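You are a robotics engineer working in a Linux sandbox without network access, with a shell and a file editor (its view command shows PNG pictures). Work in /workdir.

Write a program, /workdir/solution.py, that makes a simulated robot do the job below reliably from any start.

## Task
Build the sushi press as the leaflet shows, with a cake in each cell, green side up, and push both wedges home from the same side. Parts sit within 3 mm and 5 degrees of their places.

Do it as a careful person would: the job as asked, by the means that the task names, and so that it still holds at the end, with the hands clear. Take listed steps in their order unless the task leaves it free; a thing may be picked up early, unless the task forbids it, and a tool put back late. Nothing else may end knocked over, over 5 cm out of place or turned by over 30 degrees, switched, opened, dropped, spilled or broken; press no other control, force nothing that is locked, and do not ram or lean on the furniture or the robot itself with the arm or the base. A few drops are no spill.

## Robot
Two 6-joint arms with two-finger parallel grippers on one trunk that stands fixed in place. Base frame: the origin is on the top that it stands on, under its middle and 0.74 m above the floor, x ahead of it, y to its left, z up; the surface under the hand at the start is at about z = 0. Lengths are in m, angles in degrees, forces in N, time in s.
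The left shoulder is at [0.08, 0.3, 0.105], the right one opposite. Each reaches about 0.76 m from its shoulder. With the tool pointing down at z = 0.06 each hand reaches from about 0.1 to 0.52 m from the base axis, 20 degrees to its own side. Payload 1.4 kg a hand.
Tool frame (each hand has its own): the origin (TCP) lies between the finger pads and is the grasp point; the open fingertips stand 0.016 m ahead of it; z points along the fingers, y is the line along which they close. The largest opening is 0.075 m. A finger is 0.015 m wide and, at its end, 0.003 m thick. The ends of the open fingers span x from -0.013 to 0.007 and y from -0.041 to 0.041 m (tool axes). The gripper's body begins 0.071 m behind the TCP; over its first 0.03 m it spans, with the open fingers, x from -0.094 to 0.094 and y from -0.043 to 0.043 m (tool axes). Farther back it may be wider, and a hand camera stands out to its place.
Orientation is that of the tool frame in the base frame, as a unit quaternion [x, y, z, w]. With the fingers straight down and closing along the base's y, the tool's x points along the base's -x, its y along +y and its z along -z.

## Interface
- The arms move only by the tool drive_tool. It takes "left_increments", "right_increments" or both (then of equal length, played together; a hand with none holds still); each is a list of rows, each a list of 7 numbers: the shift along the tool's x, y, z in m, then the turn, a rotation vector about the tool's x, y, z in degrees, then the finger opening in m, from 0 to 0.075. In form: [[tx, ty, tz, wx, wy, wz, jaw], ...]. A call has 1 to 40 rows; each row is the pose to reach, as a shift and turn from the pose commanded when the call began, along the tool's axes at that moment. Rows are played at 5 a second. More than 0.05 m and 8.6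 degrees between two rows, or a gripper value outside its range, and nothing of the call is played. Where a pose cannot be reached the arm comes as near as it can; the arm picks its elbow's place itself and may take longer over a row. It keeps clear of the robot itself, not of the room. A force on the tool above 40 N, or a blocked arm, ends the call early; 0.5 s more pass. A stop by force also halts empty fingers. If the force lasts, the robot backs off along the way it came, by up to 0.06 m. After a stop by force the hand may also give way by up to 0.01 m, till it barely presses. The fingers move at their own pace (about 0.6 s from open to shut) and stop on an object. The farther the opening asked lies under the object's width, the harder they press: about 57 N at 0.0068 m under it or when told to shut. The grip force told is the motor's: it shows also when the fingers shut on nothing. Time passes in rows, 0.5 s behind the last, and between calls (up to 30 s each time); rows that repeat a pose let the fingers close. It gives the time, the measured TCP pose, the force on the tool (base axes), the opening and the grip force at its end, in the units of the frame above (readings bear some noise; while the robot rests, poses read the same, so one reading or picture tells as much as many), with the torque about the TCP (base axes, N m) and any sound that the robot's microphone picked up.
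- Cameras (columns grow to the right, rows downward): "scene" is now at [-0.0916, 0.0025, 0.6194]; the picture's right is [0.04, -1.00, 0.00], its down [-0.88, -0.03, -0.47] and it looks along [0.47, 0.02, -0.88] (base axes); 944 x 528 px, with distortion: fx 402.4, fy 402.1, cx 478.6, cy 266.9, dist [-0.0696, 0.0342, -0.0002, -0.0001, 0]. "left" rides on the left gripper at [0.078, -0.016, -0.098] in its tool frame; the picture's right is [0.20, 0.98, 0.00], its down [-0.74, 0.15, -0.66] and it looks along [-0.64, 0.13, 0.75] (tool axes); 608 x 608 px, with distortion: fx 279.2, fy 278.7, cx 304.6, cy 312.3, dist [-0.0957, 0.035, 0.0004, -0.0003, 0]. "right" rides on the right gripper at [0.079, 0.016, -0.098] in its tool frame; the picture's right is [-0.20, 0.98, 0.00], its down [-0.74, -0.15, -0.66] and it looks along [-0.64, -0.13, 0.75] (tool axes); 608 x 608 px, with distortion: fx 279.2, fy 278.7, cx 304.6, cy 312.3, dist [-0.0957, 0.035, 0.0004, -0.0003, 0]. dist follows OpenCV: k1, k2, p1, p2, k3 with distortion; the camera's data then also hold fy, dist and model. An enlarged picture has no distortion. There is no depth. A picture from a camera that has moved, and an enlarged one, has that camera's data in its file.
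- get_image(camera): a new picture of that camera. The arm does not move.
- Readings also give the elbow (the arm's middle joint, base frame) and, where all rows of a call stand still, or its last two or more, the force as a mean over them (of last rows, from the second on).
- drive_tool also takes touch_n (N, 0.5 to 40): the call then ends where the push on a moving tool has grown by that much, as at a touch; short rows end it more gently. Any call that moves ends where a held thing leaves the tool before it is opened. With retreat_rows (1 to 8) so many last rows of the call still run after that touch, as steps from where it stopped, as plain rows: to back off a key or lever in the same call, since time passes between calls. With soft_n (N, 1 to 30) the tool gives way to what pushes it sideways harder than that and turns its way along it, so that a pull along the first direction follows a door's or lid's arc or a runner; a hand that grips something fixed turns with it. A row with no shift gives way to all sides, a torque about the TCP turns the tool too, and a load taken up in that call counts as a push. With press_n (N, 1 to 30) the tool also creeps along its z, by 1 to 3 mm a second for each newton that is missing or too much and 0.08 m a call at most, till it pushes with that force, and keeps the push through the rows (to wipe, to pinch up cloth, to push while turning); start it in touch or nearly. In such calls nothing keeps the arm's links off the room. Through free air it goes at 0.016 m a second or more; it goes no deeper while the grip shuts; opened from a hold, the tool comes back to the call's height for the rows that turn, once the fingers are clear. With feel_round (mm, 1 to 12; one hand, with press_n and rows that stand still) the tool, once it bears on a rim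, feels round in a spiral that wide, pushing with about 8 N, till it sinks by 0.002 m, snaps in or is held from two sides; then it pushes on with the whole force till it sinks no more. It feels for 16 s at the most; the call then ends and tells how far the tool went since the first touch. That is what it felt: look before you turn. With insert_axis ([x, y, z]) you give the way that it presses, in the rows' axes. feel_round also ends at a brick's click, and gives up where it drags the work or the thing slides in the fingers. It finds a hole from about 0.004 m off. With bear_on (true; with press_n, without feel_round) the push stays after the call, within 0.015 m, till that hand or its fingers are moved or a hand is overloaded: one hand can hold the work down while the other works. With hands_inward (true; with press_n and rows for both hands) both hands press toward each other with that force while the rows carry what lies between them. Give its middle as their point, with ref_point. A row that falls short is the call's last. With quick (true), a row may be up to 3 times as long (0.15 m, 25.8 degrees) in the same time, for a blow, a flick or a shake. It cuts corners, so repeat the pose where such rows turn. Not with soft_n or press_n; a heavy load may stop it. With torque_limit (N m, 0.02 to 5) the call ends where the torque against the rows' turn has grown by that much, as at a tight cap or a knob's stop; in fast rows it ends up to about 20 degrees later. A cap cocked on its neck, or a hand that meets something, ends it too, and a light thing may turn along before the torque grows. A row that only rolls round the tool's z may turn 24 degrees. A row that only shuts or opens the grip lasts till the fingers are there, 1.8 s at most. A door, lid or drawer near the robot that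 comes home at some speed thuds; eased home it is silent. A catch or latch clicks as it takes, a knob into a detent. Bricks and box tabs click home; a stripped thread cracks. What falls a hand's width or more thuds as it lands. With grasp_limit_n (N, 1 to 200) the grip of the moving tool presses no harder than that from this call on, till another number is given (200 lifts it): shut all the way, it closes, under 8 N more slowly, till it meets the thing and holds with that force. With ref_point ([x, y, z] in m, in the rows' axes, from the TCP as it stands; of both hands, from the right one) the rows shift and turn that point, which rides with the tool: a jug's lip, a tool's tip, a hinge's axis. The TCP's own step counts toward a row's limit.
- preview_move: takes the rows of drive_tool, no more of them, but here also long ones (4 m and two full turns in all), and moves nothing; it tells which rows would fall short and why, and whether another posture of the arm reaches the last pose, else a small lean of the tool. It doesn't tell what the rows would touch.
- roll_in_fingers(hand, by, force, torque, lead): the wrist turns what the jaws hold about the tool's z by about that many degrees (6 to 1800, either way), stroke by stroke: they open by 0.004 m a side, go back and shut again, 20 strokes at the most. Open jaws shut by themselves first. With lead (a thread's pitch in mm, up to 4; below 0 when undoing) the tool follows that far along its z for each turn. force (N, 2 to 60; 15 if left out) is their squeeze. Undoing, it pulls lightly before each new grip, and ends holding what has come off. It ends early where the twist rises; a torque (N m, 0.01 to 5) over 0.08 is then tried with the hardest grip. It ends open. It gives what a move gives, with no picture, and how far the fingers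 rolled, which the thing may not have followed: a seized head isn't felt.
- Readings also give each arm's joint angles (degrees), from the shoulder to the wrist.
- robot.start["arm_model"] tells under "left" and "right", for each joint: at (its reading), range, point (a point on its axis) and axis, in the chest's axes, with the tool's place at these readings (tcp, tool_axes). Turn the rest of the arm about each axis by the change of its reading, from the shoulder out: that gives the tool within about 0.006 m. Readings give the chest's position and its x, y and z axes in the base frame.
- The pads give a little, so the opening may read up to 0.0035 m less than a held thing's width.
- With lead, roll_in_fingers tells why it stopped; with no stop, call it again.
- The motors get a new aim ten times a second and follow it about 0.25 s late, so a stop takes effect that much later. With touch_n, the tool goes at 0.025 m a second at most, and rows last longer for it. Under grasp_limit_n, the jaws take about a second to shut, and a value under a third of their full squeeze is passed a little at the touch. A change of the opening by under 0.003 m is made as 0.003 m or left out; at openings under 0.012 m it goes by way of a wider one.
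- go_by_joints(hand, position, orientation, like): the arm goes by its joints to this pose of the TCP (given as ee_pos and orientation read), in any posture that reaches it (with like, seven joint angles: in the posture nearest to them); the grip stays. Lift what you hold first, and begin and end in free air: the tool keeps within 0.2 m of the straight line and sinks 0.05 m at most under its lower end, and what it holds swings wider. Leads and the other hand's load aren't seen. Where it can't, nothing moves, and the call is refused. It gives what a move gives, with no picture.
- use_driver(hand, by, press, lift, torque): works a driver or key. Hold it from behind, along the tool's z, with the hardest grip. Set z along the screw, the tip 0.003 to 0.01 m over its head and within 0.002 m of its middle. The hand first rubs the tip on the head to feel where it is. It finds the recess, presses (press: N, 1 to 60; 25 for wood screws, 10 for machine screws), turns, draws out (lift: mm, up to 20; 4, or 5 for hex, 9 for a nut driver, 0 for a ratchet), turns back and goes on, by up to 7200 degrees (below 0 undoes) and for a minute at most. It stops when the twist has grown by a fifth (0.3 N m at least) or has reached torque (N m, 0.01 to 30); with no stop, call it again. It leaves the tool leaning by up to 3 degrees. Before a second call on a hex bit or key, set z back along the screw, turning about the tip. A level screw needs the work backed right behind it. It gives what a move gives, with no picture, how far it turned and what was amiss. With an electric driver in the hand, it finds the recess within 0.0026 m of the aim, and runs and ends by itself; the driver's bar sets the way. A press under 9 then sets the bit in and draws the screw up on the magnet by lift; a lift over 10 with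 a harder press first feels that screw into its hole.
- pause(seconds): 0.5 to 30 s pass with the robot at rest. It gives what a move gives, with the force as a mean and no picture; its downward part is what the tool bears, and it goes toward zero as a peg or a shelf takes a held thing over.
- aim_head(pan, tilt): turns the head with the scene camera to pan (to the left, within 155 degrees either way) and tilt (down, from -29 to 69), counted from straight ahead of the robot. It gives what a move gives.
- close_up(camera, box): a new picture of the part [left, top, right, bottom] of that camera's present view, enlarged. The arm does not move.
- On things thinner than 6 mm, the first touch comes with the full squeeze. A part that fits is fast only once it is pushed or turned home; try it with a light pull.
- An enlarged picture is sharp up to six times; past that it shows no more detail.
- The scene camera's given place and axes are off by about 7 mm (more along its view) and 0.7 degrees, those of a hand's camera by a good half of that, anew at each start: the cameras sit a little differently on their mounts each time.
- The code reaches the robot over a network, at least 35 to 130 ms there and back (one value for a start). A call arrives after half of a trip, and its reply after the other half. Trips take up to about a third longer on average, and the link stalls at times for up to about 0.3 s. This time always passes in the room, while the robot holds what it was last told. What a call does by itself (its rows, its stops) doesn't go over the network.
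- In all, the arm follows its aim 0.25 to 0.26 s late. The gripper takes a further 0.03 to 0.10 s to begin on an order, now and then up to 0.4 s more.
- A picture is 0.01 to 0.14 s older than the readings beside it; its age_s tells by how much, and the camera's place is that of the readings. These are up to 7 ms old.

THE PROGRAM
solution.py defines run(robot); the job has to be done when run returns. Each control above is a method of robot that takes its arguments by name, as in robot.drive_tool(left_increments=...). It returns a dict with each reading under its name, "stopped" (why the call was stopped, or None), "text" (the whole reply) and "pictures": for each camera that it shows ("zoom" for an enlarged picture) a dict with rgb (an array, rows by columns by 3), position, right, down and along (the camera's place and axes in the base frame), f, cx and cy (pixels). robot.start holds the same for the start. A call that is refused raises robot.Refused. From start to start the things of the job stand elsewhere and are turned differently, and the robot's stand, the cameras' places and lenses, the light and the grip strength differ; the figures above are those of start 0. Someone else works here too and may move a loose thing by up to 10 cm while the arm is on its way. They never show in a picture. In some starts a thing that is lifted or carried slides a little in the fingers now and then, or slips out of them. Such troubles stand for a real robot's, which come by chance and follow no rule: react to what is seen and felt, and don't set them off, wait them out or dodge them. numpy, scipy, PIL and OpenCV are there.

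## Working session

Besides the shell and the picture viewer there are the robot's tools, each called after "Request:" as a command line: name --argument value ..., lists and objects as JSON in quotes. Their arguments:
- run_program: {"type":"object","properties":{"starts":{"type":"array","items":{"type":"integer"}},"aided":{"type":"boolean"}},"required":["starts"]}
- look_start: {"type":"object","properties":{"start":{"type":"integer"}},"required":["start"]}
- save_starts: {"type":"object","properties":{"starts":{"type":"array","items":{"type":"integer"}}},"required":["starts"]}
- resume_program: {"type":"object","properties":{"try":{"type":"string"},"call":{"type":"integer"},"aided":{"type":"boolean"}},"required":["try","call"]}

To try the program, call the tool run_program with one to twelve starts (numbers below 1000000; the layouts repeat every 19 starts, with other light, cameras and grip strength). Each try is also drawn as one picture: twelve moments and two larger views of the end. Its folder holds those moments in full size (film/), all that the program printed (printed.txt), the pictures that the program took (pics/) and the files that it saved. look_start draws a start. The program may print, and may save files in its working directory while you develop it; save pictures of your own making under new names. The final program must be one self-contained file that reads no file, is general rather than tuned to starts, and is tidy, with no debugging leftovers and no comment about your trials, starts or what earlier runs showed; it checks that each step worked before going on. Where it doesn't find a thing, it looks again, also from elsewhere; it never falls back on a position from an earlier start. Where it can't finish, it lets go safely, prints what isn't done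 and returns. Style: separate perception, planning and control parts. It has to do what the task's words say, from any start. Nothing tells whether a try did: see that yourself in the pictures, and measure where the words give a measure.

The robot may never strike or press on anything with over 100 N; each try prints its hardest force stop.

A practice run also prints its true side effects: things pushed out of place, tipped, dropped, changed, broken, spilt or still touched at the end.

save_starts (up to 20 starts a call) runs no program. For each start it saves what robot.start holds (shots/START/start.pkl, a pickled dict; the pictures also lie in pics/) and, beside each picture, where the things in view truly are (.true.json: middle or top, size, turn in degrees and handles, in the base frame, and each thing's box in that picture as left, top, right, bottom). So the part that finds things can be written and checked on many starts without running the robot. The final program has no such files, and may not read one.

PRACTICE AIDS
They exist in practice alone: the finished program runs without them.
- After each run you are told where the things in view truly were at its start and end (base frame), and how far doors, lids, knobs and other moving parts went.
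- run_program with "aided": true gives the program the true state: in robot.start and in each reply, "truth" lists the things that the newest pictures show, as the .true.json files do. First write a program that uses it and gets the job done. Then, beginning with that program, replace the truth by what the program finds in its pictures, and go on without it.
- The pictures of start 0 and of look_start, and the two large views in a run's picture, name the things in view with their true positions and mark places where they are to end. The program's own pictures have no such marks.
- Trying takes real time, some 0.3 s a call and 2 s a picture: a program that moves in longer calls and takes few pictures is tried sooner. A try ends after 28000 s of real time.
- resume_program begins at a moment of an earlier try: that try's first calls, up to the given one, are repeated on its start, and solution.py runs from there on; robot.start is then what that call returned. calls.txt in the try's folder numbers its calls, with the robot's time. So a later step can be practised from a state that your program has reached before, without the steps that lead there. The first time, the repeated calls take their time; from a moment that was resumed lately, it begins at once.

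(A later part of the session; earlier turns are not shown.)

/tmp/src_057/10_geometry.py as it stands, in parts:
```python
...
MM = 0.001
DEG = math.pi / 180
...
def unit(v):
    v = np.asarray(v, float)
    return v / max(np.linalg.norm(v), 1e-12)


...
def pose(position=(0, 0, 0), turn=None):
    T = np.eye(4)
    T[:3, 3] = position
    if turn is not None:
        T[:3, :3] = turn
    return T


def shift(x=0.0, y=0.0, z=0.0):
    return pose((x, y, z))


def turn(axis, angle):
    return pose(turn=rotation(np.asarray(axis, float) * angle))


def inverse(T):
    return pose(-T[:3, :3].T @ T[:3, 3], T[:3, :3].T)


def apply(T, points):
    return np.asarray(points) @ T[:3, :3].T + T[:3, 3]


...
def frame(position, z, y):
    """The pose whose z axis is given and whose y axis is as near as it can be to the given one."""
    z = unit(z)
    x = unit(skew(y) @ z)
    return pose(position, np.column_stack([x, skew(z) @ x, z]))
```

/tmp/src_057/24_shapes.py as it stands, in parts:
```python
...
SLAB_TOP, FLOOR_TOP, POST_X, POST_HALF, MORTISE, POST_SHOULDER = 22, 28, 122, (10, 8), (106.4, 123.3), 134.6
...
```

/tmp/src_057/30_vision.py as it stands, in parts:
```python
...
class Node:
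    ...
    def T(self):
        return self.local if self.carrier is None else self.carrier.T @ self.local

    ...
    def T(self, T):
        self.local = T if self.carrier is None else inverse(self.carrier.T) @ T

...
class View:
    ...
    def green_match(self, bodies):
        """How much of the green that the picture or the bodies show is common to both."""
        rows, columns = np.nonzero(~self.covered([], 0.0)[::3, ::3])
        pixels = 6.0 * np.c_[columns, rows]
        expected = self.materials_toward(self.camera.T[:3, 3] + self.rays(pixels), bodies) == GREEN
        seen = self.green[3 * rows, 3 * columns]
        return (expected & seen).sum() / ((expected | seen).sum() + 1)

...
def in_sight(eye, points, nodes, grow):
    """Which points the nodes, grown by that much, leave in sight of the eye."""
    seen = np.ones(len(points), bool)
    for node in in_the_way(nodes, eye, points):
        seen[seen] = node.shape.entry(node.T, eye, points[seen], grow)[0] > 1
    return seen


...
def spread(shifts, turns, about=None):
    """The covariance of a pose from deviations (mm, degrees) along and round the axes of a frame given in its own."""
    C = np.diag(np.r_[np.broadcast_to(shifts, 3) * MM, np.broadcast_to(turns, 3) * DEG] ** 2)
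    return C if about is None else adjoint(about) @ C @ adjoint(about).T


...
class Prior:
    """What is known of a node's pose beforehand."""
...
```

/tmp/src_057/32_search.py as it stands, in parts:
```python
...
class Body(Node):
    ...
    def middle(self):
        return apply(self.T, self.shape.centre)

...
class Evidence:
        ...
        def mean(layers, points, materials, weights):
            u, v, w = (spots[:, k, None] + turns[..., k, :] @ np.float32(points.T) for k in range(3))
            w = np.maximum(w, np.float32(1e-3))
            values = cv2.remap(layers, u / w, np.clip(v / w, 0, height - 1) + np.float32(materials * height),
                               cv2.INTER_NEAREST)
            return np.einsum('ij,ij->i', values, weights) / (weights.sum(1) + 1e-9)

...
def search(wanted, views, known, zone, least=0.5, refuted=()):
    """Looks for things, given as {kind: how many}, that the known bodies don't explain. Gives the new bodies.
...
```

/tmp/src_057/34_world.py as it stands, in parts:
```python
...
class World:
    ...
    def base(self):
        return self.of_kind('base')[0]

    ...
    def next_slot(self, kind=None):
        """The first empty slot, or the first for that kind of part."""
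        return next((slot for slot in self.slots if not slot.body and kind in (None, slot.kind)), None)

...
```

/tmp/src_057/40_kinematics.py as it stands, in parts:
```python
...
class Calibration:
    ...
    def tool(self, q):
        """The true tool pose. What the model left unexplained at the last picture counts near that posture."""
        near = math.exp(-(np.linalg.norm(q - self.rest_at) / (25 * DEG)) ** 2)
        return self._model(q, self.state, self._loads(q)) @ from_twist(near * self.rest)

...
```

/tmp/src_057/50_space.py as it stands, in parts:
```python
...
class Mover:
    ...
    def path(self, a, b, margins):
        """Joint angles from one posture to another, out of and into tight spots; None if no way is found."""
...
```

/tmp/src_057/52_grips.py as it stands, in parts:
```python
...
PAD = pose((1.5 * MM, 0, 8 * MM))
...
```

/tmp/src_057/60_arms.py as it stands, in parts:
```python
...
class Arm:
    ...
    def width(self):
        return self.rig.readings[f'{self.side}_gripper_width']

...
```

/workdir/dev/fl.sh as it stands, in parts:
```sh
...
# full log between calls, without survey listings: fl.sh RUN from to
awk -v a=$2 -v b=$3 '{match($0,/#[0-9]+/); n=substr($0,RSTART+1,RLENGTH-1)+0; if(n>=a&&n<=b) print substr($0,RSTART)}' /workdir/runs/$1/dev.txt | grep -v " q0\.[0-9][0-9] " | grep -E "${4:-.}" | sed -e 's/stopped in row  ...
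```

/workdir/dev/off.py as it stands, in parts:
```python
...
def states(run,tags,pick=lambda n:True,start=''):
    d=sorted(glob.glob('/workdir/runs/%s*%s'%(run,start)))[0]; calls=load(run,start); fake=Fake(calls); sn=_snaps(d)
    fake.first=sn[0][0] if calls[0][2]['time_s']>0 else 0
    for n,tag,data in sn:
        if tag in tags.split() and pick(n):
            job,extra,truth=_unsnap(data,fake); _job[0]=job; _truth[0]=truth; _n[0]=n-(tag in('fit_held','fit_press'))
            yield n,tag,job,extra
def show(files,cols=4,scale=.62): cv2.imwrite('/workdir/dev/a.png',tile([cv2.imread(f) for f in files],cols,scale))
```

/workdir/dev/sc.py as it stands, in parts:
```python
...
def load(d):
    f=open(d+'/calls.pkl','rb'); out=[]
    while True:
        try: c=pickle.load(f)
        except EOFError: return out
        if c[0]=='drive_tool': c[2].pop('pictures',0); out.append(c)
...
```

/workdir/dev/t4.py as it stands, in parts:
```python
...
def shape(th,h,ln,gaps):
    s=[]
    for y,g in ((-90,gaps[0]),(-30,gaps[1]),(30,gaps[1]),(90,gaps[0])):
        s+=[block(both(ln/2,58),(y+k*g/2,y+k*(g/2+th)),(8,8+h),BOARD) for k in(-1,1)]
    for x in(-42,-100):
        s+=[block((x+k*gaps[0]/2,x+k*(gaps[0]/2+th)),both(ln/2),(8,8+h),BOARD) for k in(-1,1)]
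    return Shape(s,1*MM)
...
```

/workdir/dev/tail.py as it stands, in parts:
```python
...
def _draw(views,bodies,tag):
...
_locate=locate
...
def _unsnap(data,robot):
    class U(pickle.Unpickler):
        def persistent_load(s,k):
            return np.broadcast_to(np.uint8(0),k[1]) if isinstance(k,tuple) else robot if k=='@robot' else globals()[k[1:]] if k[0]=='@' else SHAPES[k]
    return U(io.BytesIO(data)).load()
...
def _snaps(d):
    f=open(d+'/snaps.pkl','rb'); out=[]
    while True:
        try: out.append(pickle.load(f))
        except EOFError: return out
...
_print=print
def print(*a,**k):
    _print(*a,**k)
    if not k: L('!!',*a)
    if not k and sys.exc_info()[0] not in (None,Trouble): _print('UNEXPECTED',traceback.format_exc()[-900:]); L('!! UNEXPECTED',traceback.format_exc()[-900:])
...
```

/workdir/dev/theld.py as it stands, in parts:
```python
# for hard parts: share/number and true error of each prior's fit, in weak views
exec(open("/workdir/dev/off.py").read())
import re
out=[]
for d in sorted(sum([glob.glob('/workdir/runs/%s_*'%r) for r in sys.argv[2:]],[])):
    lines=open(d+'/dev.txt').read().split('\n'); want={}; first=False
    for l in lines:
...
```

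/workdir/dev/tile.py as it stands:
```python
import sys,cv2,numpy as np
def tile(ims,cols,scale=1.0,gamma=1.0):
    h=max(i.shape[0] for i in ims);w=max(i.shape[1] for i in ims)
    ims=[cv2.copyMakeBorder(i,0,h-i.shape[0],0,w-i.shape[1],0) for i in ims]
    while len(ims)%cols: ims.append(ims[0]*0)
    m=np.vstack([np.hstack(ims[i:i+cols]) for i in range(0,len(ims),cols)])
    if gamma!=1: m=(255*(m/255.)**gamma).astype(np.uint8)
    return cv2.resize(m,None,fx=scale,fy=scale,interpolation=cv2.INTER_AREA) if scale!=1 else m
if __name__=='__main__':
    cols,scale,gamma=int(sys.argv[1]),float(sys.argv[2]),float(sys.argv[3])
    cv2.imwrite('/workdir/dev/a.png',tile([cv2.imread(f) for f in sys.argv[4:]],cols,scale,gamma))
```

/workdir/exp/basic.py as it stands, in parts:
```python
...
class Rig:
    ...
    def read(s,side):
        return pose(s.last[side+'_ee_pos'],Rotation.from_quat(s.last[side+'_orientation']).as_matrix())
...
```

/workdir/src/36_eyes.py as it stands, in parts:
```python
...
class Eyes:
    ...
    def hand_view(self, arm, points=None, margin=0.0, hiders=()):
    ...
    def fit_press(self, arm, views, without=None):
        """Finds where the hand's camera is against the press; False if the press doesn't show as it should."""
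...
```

```bash
cd /workdir && cat src/52_grips.py; grep -n "def in_sight" -A10 src/*.py; grep -n "class Prior" -A14 src/30_vision.py
```

```text
# ======================================================================================
# Planning: ways to hold each kind of part
# ======================================================================================
WIDEST = 75 * MM
PAD = pose((1.5 * MM, 0, 8 * MM))
OFF_PAD = inverse(PAD)
PAD_SPACING = 2.0
PAD_POINTS = MM * np.array([(x, 0, z) for z in np.arange(-9, 16, PAD_SPACING)
                            for x in np.arange(6, -18 + 0.875 * max(z, 0), -PAD_SPACING)])


def cross_wall_pinches(thickness):
    return [(1, thickness, 0, [(x, 0, 30) for x in (0, -8, 8, -16, 16, -46, 46)] + [(x, 0, 7) for x in (0, -14, 14)]),
            (2, 38, 0.5, [(x, 0, 19) for x in (0, -17, 17, -44, 44)]),
            (0, 54.8, 2, [(0, 0, 6)])]


# Pairs of opposite faces: their axis, their distance, a price for using them, and points midway between them (mm).
TAPERED = [(2, 11.5, 1.5, [(0, 12, 5.75)]), (2, 10.7, 1.5, [(0, 20, 5.35)])]
PINCHES = {'long wall': [(1, 10, 0, [(x, 0, z) for x in (0, -56, 56) for z in (36, 8)]),
                         (2, 44, 1, [(x, 0, 22) for x in (0, -56, 56)]),
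                         (0, 48.8, 1, [(x, 0, 38) for x in (0, -56, 56)]),
                         (0, 11.4, 1, [(x, 0, 38) for x in (-97.3, 97.3)])],
           'end wall': cross_wall_pinches(10),
           'divider': cross_wall_pinches(6),
           'cake': [(1, 50, 0, [(x, 0, z) for x in (0, -13, 13) for z in (23, 8)]),
                    (0, 45, 0, [(0, y, z) for y in (0, -15, 15) for z in (23, 8)]),
                    (2, 29.8, 1, [(0, 0, 14.9), (0, -15, 14.9), (0, 15, 14.9), (-18, 0, 14.9), (18, 0, 14.9)])],
           'lid': [(1, 15.8, 0, [(x, 0, 35) for x in (0, -25, 25, -50, 50)]),
                   (1, 29.6, 0.5, [(x, 0, 25) for x in (0, -40, 40, -72, 72)]),
                   (1, 54.4, 1, [(x, 0, 9) for x in (0, -56, 56)]),
                   (2, 38, 1, [(x, 0, 19) for x in (0, -50, 50)]),
                   (0, 48.8, 1, [(0, y, 8) for y in (-20, 20)])],
           'bar': [(1, 30, 0, [(x, 0, 8) for x in (0, -20, 20, -40, 40, -65, 65, -90, 90)]),
                   (2, 14, 1, [(x, y, 7) for x in (0, -50, 50) for y in (-8, 8)])],
           'wedge': [(0, 13.8, 0, [(0, y, z) for y in (-19, -24) for z in (11, 15)]),
                     (2, 19.9, 0, [(0, -19, 9.95)]),
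                     (0, 8, 1, [(0, 4, 7), (0, 18, 6)]),
                     (1, 60, 1, [(0, 0, 5)])] + TAPERED}


class Grip:
    """The tool's pose in a part's frame, and the part's width between the pads."""

    def __init__(self, kind, T, width):
        self.kind, self.T, self.width, self.gaps = kind, T, width, {}

    def own_gap(self, jaw, mount):
        """The gap between the opened hand and the part itself."""
        if jaw not in self.gaps:
            self.gaps[jaw] = PART_SPACES[self.kind].gap(hand_clouds(self.T, jaw, mount))
        return self.gaps[jaw]


class Pinch(Grip):
    """A planned grip on a pair of faces, with a price for how poorly it holds.

    A cake, which bears only a light squeeze, asks for more of the pads and for a grip nearer its middle.
    The hand may come askew (lean and twist, about its x and z); the part then turns as the pads close, into `square`.
    """

    def __init__(self, kind, faces, square, askew=(0.0, 0.0)):
        axis, width, price = faces[:3]
        T = square @ PAD @ turn(X, askew[0]) @ turn(Z, askew[1]) @ OFF_PAD if any(askew) else square
        super().__init__(kind, T, width * MM)
        self.faces, self.square, self.askew = faces, square, np.array(askew)
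        self.flush = not any(askew) and faces not in TAPERED
        self.attitude = tuple(np.round(square[:3, 1:3].ravel(), 2))
        shape, points = SHAPES[kind], apply(self.T, PAD_POINTS)
        closing = self.T[:3, 1] / self.T[axis, 1]
        points = points + np.outer(square[axis, 3] - points[:, axis], closing)
        inset = (width / 2 - 1.2) * MM * closing
        held = points[(shape.material_at(points + inset) >= 0) & (shape.material_at(points - inset) >= 0)]
        area, self.cost = len(held) * PAD_SPACING ** 2, math.inf
        if area >= 24 and np.abs(askew).max() < 38 * DEG:
            lever = np.linalg.norm(held.mean(0) - shape.face_points.mean(0))
            good_area, good_lever = (300, 11 * MM) if kind == 'cake' else (110, 45 * MM)
            self.cost = (price + max(good_area / area, 0.5) + (lever / good_lever) ** 2
                         + (askew[0] / (20 * DEG)) ** 2 + (askew[1] * shape.radius / (15 * MM)) ** 2)

    def varied(self, rng, scale):
        x, z, spin, lean, twist = rng.normal(size=5) * scale * (5 * MM, 2 * MM, 7 * DEG, 10 * DEG, 12 * DEG)
        return Pinch(self.kind, self.faces, self.square @ PAD @ shift(x, 0, z) @ turn(Y, spin) @ OFF_PAD,
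                     self.askew + (lean, twist))


@functools.cache
def grips_of(kind):
    """The square grips of a kind of part in which the pads cover enough of it, and their poses as one array."""
    grips = []
    for faces in PINCHES[kind]:
        y, u, v = np.roll(np.eye(3), -faces[0], 0)
        for anchor, angle, depth in itertools.product(faces[3], np.arange(0, 360, 15) * DEG, (-8, -5, -2, 1, 4)):
            z = math.cos(angle) * u + math.sin(angle) * v
            grips += [Pinch(kind, faces, frame((np.array(anchor) + depth * z) * MM, z, closing) @ OFF_PAD)
                      for closing in (y, -y)]
    grips = [grip for grip in grips if grip.cost < math.inf]
    return grips, np.array([grip.T for grip in grips])


PART_SPACES = {kind: Space([Node(np.eye(4), SHAPES[kind])]) for kind in PINCHES}
PART_CLOUDS = {kind: Cloud(skin(SHAPES[kind].solids, 6 * MM)) for kind in PINCHES}
src/30_vision.py:216:def in_sight(eye, points, nodes, grow):
src/30_vision.py-217-    """Which points the nodes, grown by that much, leave in sight of the eye."""
src/30_vision.py-218-    seen = np.ones(len(points), bool)
src/30_vision.py-219-    for node in in_the_way(nodes, eye, points):
src/30_vision.py-220-        seen[seen] = node.shape.entry(node.T, eye, points[seen], grow)[0] > 1
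src/30_vision.py-221-    return seen
src/30_vision.py-222-
src/30_vision.py-223-
src/30_vision.py-224-def sample(image, pixels):
src/30_vision.py-225-    grid = pixels.reshape(len(pixels), -1, 2).astype(np.float32)
src/30_vision.py-226-    values = cv2.remap(image, grid, None, cv2.INTER_LINEAR, borderMode=cv2.BORDER_REPLICATE)
356:class Prior:
357-    """What is known of a node's pose beforehand."""
358-
359-    def __init__(self, node, covariance, mean=None):
360-        self.node, self.covariance, self.weight = node, covariance, np.linalg.inv(covariance)
361-        self.mean = node.T if mean is None else mean
362-
363-    def error(self):
364-        return to_twist(inverse(self.mean) @ self.node.T)
365-
366-    def cost(self):
367-        return float(self.error() @ self.weight @ self.error())
368-
369-
370-def noise(trace):
```

```bash
cd /workdir && cat > dev/tvis.py <<'E'
exec(open("/workdir/dev/off.py").read())
import re
for d in sorted(sum([glob.glob('/workdir/runs/%s_*'%r) for r in sys.argv[1:]],[])):
    lines=open(d+'/dev.txt').read().split('\n'); sn=_snaps(d)
    puts=[(i,l) for i,l in enumerate(lines) if ' PUT ' in l and 'drop None' not in l and ' PUT None' not in l]
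    for i,l in puts:
        n=int(l.split()[2][1:]); j=next((k for k in range(i+1,len(lines)) if 'PICK' in lines[k] or ' PUT ' in lines[k]),len(lines)-1); m=int(lines[j].split()[2][1:]) if lines[j] else 10**9
        s=[x for x in sn if x[1]=='fit_held' and n<x[0]<=m]
        if len(s)<3: continue
        job,extra,_=_unsnap(s[2][2],None); arm=extra[0]; b=arm.held; w=job.world
        pts=apply(b.T,b.shape.face_points[:200]); eye=arm.camera.T[:3,3]
        hid=1-in_sight(eye,pts,[w.base],0.0).mean()
        tr=[re.sub(r'.*!! ','',x)[:40] for x in lines[i:j] if '!!' in x]
        _print(os.path.basename(d),n,b.kind.replace(' ','_'),w.next_slot(b.kind).name.split()[0],' '.join(l.split()[4:9]).replace(' ','_'),'%.2f'%hid,len(tr),tr[:1] or '')
E
python3 dev/tvis.py 053 054 055 > /tmp/v1.txt 2>&1 & python3 dev/tvis.py 056 057 059 > /tmp/v2.txt 2>&1; wait; cat /tmp/v1.txt /tmp/v2.txt > /tmp/v.txt; wc -l /tmp/v.txt; tail -2 /tmp/v1.txt; awk '{k=$3; b=int($6*5); n[k" "b]++; if($7>0) t[k" "b]++} END{for(x in n) print x,n[x],t[x]+0}' /tmp/v.txt | sort; awk '$3=="cake" && ($7>0 || $6>0.2)' /tmp/v.txt
```

```text
361 /tmp/v.txt
055_start67 462 wedge left left_w14_tilt_45_cam-low 0.00 0 
055_start67 501 wedge right right_w14_tilt_16_cam-low 0.00 3 ['The right wedge stuck short of its place']
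bar 0 26 0
cake 0 86 2
cake 1 6 0
cake 2 8 0
cake 3 1 0
divider 0 65 1
end_wall 0 68 7
lid 0 10 0
long_wall 0 22 4
wedge 0 69 39
055_start56 374 cake right right_w50_tilt_15_cam-low 0.40 0 
055_start57 359 cake middle left_w50_tilt_17_cam-low 0.00 1 ['The middle cake stuck short of its place']
055_start66 341 cake left left_w50_tilt_15_cam-low 0.31 0 
055_start66 375 cake right right_w50_tilt_16_cam-low 0.29 0 
056_start49 290 cake left left_w50_tilt_15_cam-low 0.26 0 
056_start52 382 cake right right_w50_tilt_15_cam-low 0.53 0 
056_start53 300 cake left left_w50_tilt_15_cam-low 0.43 0 
056_start60 396 cake left left_w50_tilt_15_cam-low 0.57 0 
056_start61 345 cake right right_w50_tilt_15_cam-low 0.34 0 
056_start63 356 cake right right_w50_tilt_15_cam-low 0.43 0 
057_start68 332 cake left left_w50_tilt_15_cam-low 0.44 0 
057_start71 898 cake right right_w50_tilt_15_cam-low 0.62 0 
057_start72 291 cake left left_w50_tilt_15_cam-low 0.33 0 
057_start72 321 cake right right_w50_tilt_14_cam-low 0.34 0 
057_start74 367 cake left left_w45_tilt_45_cam-low 0.00 1 ['The left cake stuck short of its place.']
057_start75 420 cake right right_w50_tilt_15_cam-low 0.45 0 
059_start101 434 cake right right_w50_tilt_15_cam-low 0.41 0 
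```

```bash
cd /workdir && cat > /tmp/soft.py <<'E'
import glob,re,os,sys
for d in sorted(sum([glob.glob('/workdir/runs/%s_*'%r) for r in sys.argv[1:]],[])):
    L=open(d+'/dev.txt').read().split('\n'); seq=[]; out=[]; w=None
    for i,l in enumerate(L):
        m=re.search(r'PICK .* cake \w+ w(\d+)',l)
        if m: w=m[1]
        m=re.search(r"shut \{'grasp_limit_n': ([\d.]+)\} w ([\d.]+) N ([-\d.]+)",l)
        if m and float(m[1])<5: seq.append(m.groups())
        elif seq and ('PICK' in l or 'seated' in l or '!!' in l):
            out.append('w%s:%dx[%s] %s'%(w,len(seq),' '.join('%s/%s'%(s[1],s[2]) for s in seq[-2:]),'!!'+l.split('!!')[1][-30:] if '!!' in l else '')); seq=[]
    print(os.path.basename(d)[2:].replace('_start','/'),' | '.join(out))
E
python3 /tmp/soft.py 056 057 059
```

```text
6/49 w45:2x[41.8/1.2 39.6/2.5]  | w50:5x[46.8/1.0 44.4/1.9]  | w50:1x[41.8/4.9] 
6/52 w45:13x[45.1/1.3 44.4/1.6] !!se on the cake as they should. | w45:2x[42.6/1.0 39.3/3.0]  | w50:2x[45.8/1.5 44.4/2.5]  | w50:5x[45.1/2.0 42.3/4.7] 
6/53 w50:1x[43.0/3.9]  | w50:2x[47.3/0.8 44.9/2.5]  | w50:2x[45.4/2.1 44.8/2.0] 
6/58 w45:1x[40.2/2.2]  | w50:2x[49.6/1.8 44.0/2.2]  | w45:1x[40.4/1.8] !! has slipped from the fingers. | w45:2x[43.2/0.5 39.6/2.5] 
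6/59 w50:2x[45.1/2.5 44.6/2.1]  | w50:1x[43.4/3.3]  | w50:1x[44.4/1.8] 
6/60 w50:2x[49.1/1.1 43.3/3.5]  | w50:13x[47.9/2.7 49.1/1.3] !!se on the cake as they should. | w50:5x[45.7/1.7 44.4/2.8]  | w50:2x[45.1/1.4 44.7/2.1]  | w50:2x[47.1/0.8 44.7/2.7] 
6/61 w50:2x[45.5/1.4 44.2/2.4]  | w50:2x[49.4/1.3 43.9/2.8]  | w50:2x[47.3/0.7 44.2/2.7] 
6/62 w45:1x[39.9/2.3]  | w50:2x[45.1/1.9 44.8/2.7]  | w50:2x[47.3/1.0 44.8/2.3] 
6/63 w45:2x[41.4/1.7 39.1/2.7]  | w50:2x[45.2/2.1 44.8/2.2]  | w50:6x[47.5/1.4 44.1/2.5] 
6/76 w45:1x[38.4/4.0]  | w50:13x[49.9/2.6 47.4/3.1] !!se on the cake as they should. | w50:6x[48.0/0.8 43.7/2.7]  | w45:8x[40.9/3.3 39.7/3.9] 
7/68 w45:1x[40.1/2.9]  | w50:2x[49.3/2.1 44.5/1.7]  | w50:1x[44.5/2.0] 
7/69 w50:1x[44.8/2.3]  | w50:5x[45.2/2.2 44.6/2.6]  | w50:2x[45.2/1.9 43.8/2.7] 
7/70 w50:2x[46.2/1.8 44.8/1.8]  | w50:7x[48.6/1.5 44.4/2.1]  | w50:2x[45.1/2.1 44.1/2.1] 
7/71 w45:1x[39.9/2.4]  | w50:2x[45.2/1.9 44.1/2.0]  | w50:2x[45.2/1.6 44.8/2.5] 
7/72 w50:1x[44.5/2.5]  | w50:1x[44.9/1.7]  | w50:1x[44.5/2.1] 
7/73 w50:1x[44.5/2.5]  | w45:1x[40.0/2.9]  | w50:1x[44.9/2.6] 
7/74 w50:1x[44.6/2.0]  | w45:1x[40.3/2.6] !!cake stuck short of its place. | w50:1x[44.6/2.4] 
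7/75 w50:4x[48.2/2.9 43.7/3.3]  | w50:1x[44.6/2.8] !! not come up with the fingers. | w50:1x[44.3/2.9]  | w50:1x[45.0/2.1] 
7/83 w50:2x[45.2/1.7 44.7/2.0]  | w50:2x[49.0/0.4 44.5/2.7]  | w50:1x[45.0/1.6] 
7/84 w45:11x[42.5/1.4 38.6/3.6]  | w50:2x[48.8/0.8 43.7/3.1]  | w45:1x[40.2/2.2] 
9/101 w45:1x[39.8/2.3]  | w50:1x[44.5/2.7]  | w50:2x[45.1/2.0 44.5/2.0] 
9/104 w45:13x[43.0/2.7 42.3/2.4] !!se on the cake as they should. | w50:11x[49.0/1.9 43.7/2.5]  | w50:2x[45.1/1.5 44.4/2.2]  | w50:2x[49.7/0.6 43.5/3.8] 
```

```bash
cd /workdir/runs/058_start101/pics && for n in 583 587 590 594 596 599; do python3 -c "
import json;d=json.load(open('${n}_zoom.json'));print($n,d['position'],d['along'],d['f'],d['cx'],d['cy'])"; done; cd /workdir; awk '{n=substr($3,2)+0} n>=434 && n<=452' runs/059_start101/dev.txt | cut -c6-170; python3 dev/tile.py 3 1.0 0.8 runs/058_start101/pics/59[046]_zoom.png $(ls runs/059_start101/ov/4[34]*_held.jpg | tail -3)
```

```text
583 [0.1614, -0.0493, 0.0951] [0.8201, -0.4099, -0.3993] 935.4 334.0 472.7
587 [0.364, -0.2229, 0.1797] [0.1151, 0.9363, -0.3317] 868.5 333.5 459.8
590 [0.3624, -0.2231, 0.1499] [0.113, 0.9366, -0.3317] 637.1 326.0 519.0
594 [0.3625, -0.2227, 0.1383] [0.1133, 0.9381, -0.3274] 868.5 333.5 459.8
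596 [0.3629, -0.2225, 0.1329] [0.1145, 0.9384, -0.3259] 868.5 333.5 459.8
599 [0.3633, -0.2226, 0.1564] [0.1154, 0.9402, -0.3207] 651.0 341.3 681.2
 749 #434     check False 0.68/2459 [0. 0. 0. 0. 0. 0.]
 749 #434 PUT right w50 tilt 15 cam-low jaw 60 g0.0 c0.7 drop 0.028 at [374.8 -96.8  89.3]
 764 #439     held True 0.47/175 moved [ 0.3  0.2 -0.2 -0.1 -0.4 -0.3] w 44.5 err [-0.7  0.7 -0.9] yaw -90/90 tilt 1/1
 767 #442     held True 0.45/144 moved [ 0.2 -0.1 -0.2  0.5  0.4  0.1] w 44.5 err [ 0.  -1.6  0.1] yaw -91/89 tilt 0/0
 767 #442     press right True 0.56/693 cam moved [ 0.4  1.4  0.2  0.4 -0.  -0.1] mount [ 1.8 -1.   8.2] sd [0.6 0.6 0.5]
 767 #443       drive right 2 [ 0.3 -0.3  0.4] {'touch_n': 8.0} F [1.4 0.7 0.2] w 44.5   
 769 #443     feel_to left 0.5 [-0.4  0.1 -0.3] 0.2 deg
 769 #444       drive right 3 [ 3.3 -0.7 12. ] {'touch_n': 5.0} F [-2.  -0.6 -0.7] w 44.5   
 770 #444     feel_to left 1.1 [ 0.7 -0.2  0.7] 0.4 deg
 770 #445     held True 0.44/97 moved [ 0.   0.2 -0.1 -0.3 -0.2 -0.4] w 44.5 err [-0.6 -0.7  0.1] yaw -90/90 tilt 0/1
 770 #446       drive right 2 [ 1.5 -0.4  5.5] {'touch_n': 5.0} F [ 0.4 -0.1 -0.4] w 44.5   
 772 #446     feel_to left 1.1 [0.8 0.2 0.8] 0.3 deg
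 772 #447     held True 0.55/88 moved [ 0.   0.  -0.1 -0.3 -0.2 -0.1] w 44.5 err [-0.5 -1.2 -0.4] yaw -90/90 tilt 1/1
 775 #450     press right True 0.48/858 cam moved [ 0.   0.1  0.2  0.   0.1 -0.1] mount [ 1.8 -0.9  8.2] sd [0.6 0.6 0.5]
 775 #450     seated True 0.24/113 [-0.1  0.8  0.3] TRUE [-1.   1.   0.2] 1.2 deg err [-0.2 -1.2  0.1] yaw -90/89 tilt 1/0
 775 #450 PICK lid right w16 tilt 15 cam-low jaw 42 g1.1 c0.0 drop None at [ 353.8 -300.6   52.8] 
```

View /workdir/dev/a.png

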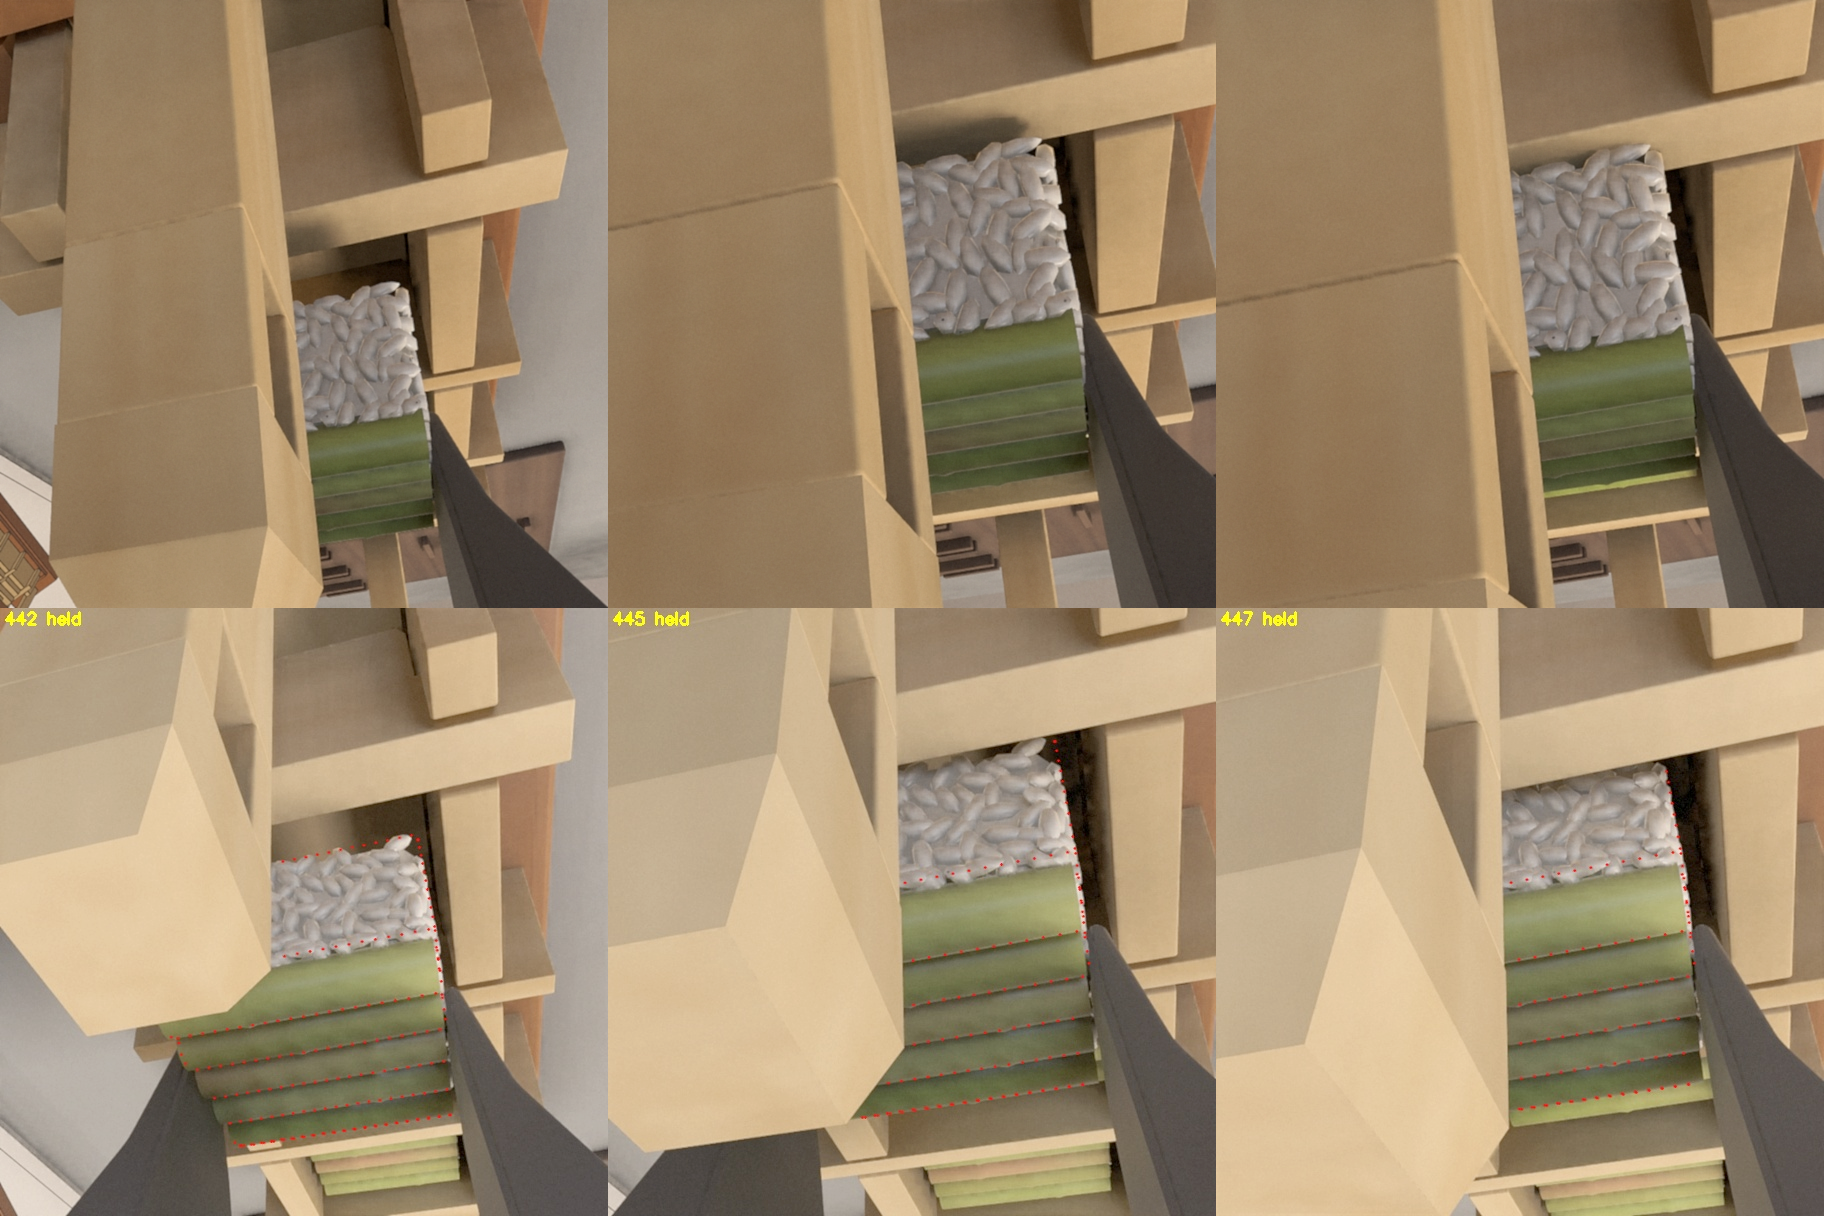

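```bash
cd /workdir && cat > dev/t101.py <<'E'
exec(open("/workdir/dev/off.py").read())
import json
P='/workdir/runs/058_start101/pics/'
def picture(n):
    d=json.load(open(P+'%d_zoom.json'%n)); d={k:np.array(v) if isinstance(v,list) else v for k,v in d.items()}; d['rgb']=cv2.imread(P+'%d_zoom.png'%n)[...,::-1].copy(); return d
for n,tag,job,extra in states('059','fit_held',lambda n:n==442,'101'):
    arm=extra[0]; w=job.world; body=arm.held; eyes=job.eyes; cal=arm.calibration
    _print('good run: tool tilt',math.acos(-arm.tool()[2,2])/DEG,'pads in cake',(inverse(body.T)@arm.tool()@PAD)[:3,3]/MM)
    body.grain=None; local=None
    for k in (587,590,594,596,583):
        eyes._picture=lambda *a,**kw:picture(k)
        v=eyes.hand_view(arm,np.zeros((1,3)))
        if k!=583: ok=eyes.fit_press(arm,[v],without=body)
        fits=[]
        for tip in (0,8,16,24,-8):
            T=arm.tool()@PAD@turn(Y,(30+tip)*DEG)
            cake=frame((arm.tool()@PAD)[:3,3],T[:3,2]*-1,T[:3,1])@shift(z=-23*MM)
            pads=inverse(cake)@arm.tool()@PAD
            for sgn in (1,):
                p=Prior(body,spread((6,1.5,6),(1.5,5,1.5),pads),cake); body.T=cake
                s,m,_=_locate([(v,body)],w.bodies if k!=583 else [body],p,4); fits.append((s+v.green_match(w.bodies if k!=583 else [body]),s,m,body.T))
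        for f in sorted(fits,key=lambda f:-f[0])[:3]:
            body.T=f[3]; B=inverse(w.base.T)@body.T
            _print(k,'merit %.2f %.2f/%d'%f[:3],'bottom',B[:3,3]/MM-(56,0,FLOOR_TOP),'up',B[:3,2]*57.3,'tool tilt %.1f'%(math.acos(-arm.tool()[2,2])/DEG),'pads',(inverse(body.T)@arm.tool()@PAD)[:3,3]/MM)
        body.T=max(fits,key=lambda f:f[0])[3]; _n[0]=k; _draw([v],w.bodies if k!=583 else [body],'x')
show(sorted(glob.glob('/tmp/off/ov/*x.jpg')),5,0.62)
E
python3 dev/t101.py 2>&1 | cut -c1-200
```

```text
good run: tool tilt 15.102870303430933 pads in cake [-0.4  0.  25.1]
   1  767 #441     press right True 0.63/339 cam moved [ 1.   0.5  0.3  0.2 -0.3  0.1] mount [ 1.9 -1.   8.3] sd [0.6 0.6 0.5]
587 merit 1.27 0.37/163 bottom [-2.3  2.2 77.5] up [ 1.7  1.  57.3] tool tilt 30.1 pads [-5.   2.  23.4]
587 merit 1.27 0.36/163 bottom [-2.4  2.2 77.4] up [ 1.8  0.9 57.3] tool tilt 30.1 pads [-5.1  2.  23.5]
587 merit 1.01 0.37/126 bottom [ 1.2  2.1 70.6] up [-13.7   0.6  55.6] tool tilt 30.1 pads [-9.3  1.9 28.8]
   3  767 #587     press right True 0.47/601 cam moved [-0.7 -0.3  0.3 -0.1  0.  -0.1] mount [ 1.9 -1.1  8.3] sd [0.6 0.6 0.5]
590 merit 1.36 0.43/82 bottom [ 5.8  1.5 50.1] up [ 0.3  0.6 57.3] tool tilt 30.2 pads [ 2.3  2.1 20.6]
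590 merit 1.13 0.46/61 bottom [ 4.8  1.6 42.7] up [-14.8   0.1  55.3] tool tilt 30.2 pads [-6.2  2.2 27.4]
590 merit 1.02 0.43/60 bottom [11.7  1.9 48.7] up [-13.5   0.2  55.7] tool tilt 30.2 pads [ 2.7  2.5 23.3]
   5  767 #590     press right True 0.60/334 cam moved [ 0.4  0.7 -1.2  0.1 -0.2 -0. ] mount [ 1.9 -1.   8.4] sd [0.6 0.6 0.5]
594 merit 1.38 0.43/88 bottom [ 1.4  1.5 38.2] up [ 1.   0.3 57.3] tool tilt 30.3 pads [-2.3  2.1 22.3]
594 merit 1.38 0.42/86 bottom [ 1.1  1.5 38.2] up [ 1.2  0.3 57.3] tool tilt 30.3 pads [-2.5  2.  22.4]
594 merit 1.12 0.54/42 bottom [18.4  2.3 35.3] up [-22.5  -0.1  52.7] tool tilt 30.3 pads [ 3.2  2.6 28.8]
   7  767 #594     press right True 0.64/322 cam moved [ 0.  -0.   0.3 -0.   0.1 -0. ] mount [ 1.9 -1.   8.4] sd [0.6 0.6 0.5]
596 merit 1.38 0.43/74 bottom [-2.8  1.9 32.7] up [-0.4  0.4 57.3] tool tilt 30.4 pads [-6.5  2.  22.5]
596 merit 1.22 0.59/41 bottom [19.   2.8 33. ] up [-21.5  -0.1  53.1] tool tilt 30.4 pads [ 6.   2.6 26.4]
596 merit 1.11 0.49/74 bottom [-5.5  1.8 35.9] up [18.9  0.8 54.1] tool tilt 30.4 pads [-2.2  2.  21.3]
583 merit 1.33 0.70/158 bottom [   8.5 -111.   -23.1] up [-8.1 15.9 54.5] tool tilt 28.8 pads [-10.    2.1  29.6]
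583 merit 1.33 0.70/159 bottom [   8.5 -111.1  -23. ] up [-8.2 15.8 54.5] tool tilt 28.8 pads [-9.9  2.1 29.5]
583 merit 1.32 0.68/174 bottom [   7.8 -109.6  -19.1] up [-10.9   4.8  56. ] tool tilt 28.8 pads [-4.9  1.9 26.8]
```

View /workdir/dev/a.png

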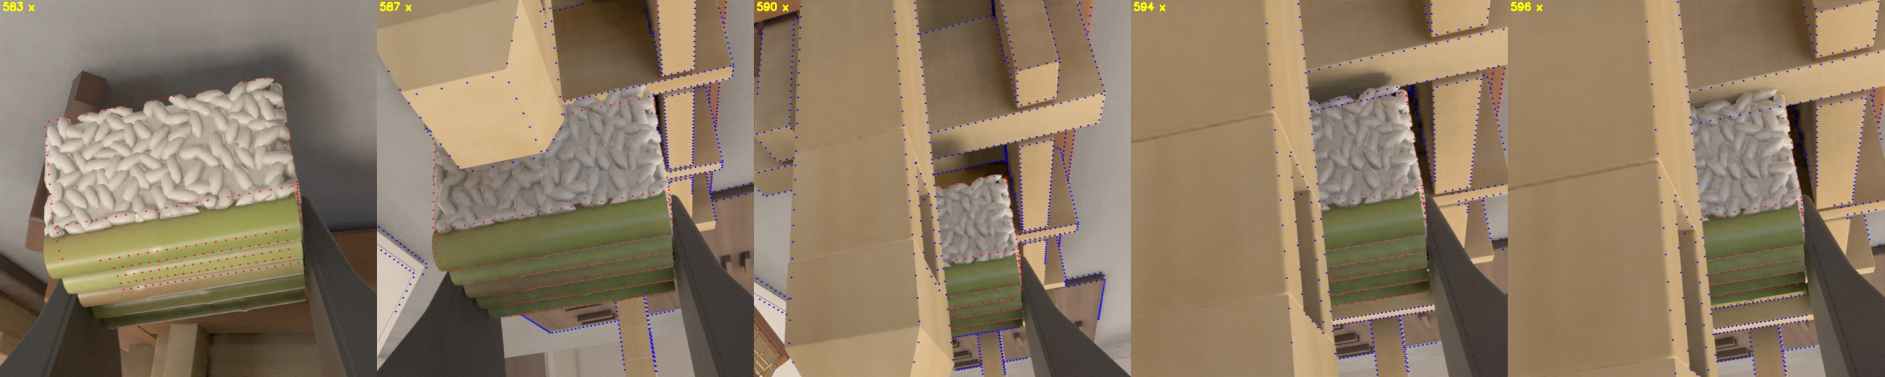

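```bash
cd /workdir && cat > dev/tcake.py <<'E'
exec(open("/workdir/dev/off.py").read())
import re
for d in sorted(sum([glob.glob('/workdir/runs/%s_*'%r) for r in sys.argv[1:]],[])):
    lines=open(d+'/dev.txt').read().split('\n'); sn=_snaps(d)
    puts=[(i,l) for i,l in enumerate(lines) if ' PUT ' in l and re.search(r'drop 0.0(25|28|31)',l)]
    for i,l in puts:
        n=int(l.split()[2][1:]); j=next((k for k in range(i+1,len(lines)) if 'PICK' in lines[k] or ' PUT ' in lines[k]),len(lines)-1); m=int(lines[j].split()[2][1:]) if lines[j] else 10**9
        s=[x for x in sn if x[1]=='fit_press' and n<x[0]<=m]
        if len(s)<1: continue
        s=[x for x in sn if x[1]=='fit_held' and s[0][0]<x[0]<=m]
        if not s: continue
        job,extra,truth=_unsnap(s[0][2],None); arm=extra[0]; b=arm.held; w=job.world
        bs=[t for t in truth if t['name']=='sushi press base']; cs=[t for t in truth if 'cake' in t['name'] and 'board' not in t['name']]
        if not bs or not cs: continue
        B=max((pose(np.array(bs[0]['centre'])*(1,1,0))@turn(Z,bs[0]['yaw']*DEG+k) for k in (0,math.pi)),key=lambda T:T[0,1])
        c=min(cs,key=lambda t:np.linalg.norm(b.middle()-t['centre']))
        e=apply(inverse(B),c['centre'])-apply(inverse(w.base.T),b.middle()); ray=unit((arm.camera.T[:3,3]-b.middle())@w.base.T[:3,:3])
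        hid=1-in_sight(arm.camera.T[:3,3],apply(b.T,b.shape.face_points[:200]),[w.base],0.0).mean()
        _print(os.path.basename(d),n,w.next_slot('cake').name.split()[0],*l.split()[5:9],'hid %.2f'%hid,'e %.1f %.1f %.1f'%tuple(e/MM),'ray %.1f'%(e@ray/MM),'tilt',c['tilt'],'w %.1f'%(arm.width()/MM),sum('!!' in x for x in lines[i:j]))
E
python3 dev/tcake.py 051 052 053 054 055 > /tmp/v1.txt 2>&1 & python3 dev/tcake.py 056 057 059 > /tmp/v2.txt 2>&1; wait; cat /tmp/v1.txt /tmp/v2.txt > /tmp/v.txt; wc -l /tmp/v.txt; python3 - <<'E'
import numpy as np,re,collections
g=collections.defaultdict(list)
for l in open('/tmp/v.txt'):
    m=re.search(r'(w\d+) tilt (\d+) ?(\S*) hid (\S+) e (\S+) (\S+) (\S+) ray (\S+)',l)
    if not m: print(l[:150]); continue
    e=[float(x) for x in m.groups()[4:]]; g[m[1],round(int(m[2])/15)*15,m[3]].append(e)
    if abs(e[3])>2.4 or abs(e[0])>2 : print(l.strip())
for k in sorted(g): a=np.array(g[k]); print(k,len(a),'mean',a.mean(0).round(1),'sd',a.std(0).round(1))
E
```

```text
128 /tmp/v.txt
051_start42 269 middle w45 tilt 31 cam-low hid 0.00 e 0.1 -2.5 0.6 ray 2.5 tilt 1 w 37.2 0
055_start57 359 middle w50 tilt 17 cam-low hid 0.00 e 0.4 0.6 -4.1 ray -3.1 tilt 4 w 44.0 1
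055_start67 337 right w50 tilt 1 jaw hid 0.00 e -2.3 0.4 0.7 ray 1.9 tilt 2 w 44.5 0
056_start62 298 left w50 tilt 15 cam-low hid 0.00 e 1.7 0.6 1.9 ray 2.5 tilt 2 w 44.8 0
057_start69 346 left w50 tilt 1 jaw hid 0.00 e -2.3 -1.0 0.5 ray 1.6 tilt 1 w 44.6 0
057_start74 367 left w45 tilt 45 cam-low hid 0.00 e 1.1 -2.9 0.0 ray 3.0 tilt 0 w 40.3 1
('w45', 0, 'jaw') 3 mean [-0.  -0.3  1.3  1.2] sd [0.4 0.3 0.7 0.6]
('w45', 15, 'cam-low') 23 mean [ 0.  -0.9  0.7  1.1] sd [0.7 0.6 0.5 0.7]
('w45', 30, 'cam-low') 1 mean [ 0.1 -2.5  0.6  2.5] sd [0. 0. 0. 0.]
('w45', 45, 'cam-low') 2 mean [ 0.6 -2.2  0.   2.2] sd [0.6 0.6 0.  0.8]
('w45', 60, 'cam-low') 1 mean [ 0.3 -1.8  0.9  1.9] sd [0. 0. 0. 0.]
('w50', 0, 'jaw') 34 mean [-0.1  0.6  0.9  0.7] sd [0.8 0.7 0.6 0.8]
('w50', 15, 'cam-high') 2 mean [-0.  -0.3  0.8  0.6] sd [0.  0.2 0.2 0.2]
('w50', 15, 'cam-low') 61 mean [0.2 0.3 0.8 0.7] sd [0.8 0.7 0.9 0.9]
('w50', 30, 'cam-low') 1 mean [-0.3 -1.1  1.1  0.9] sd [0. 0. 0. 0.]
```

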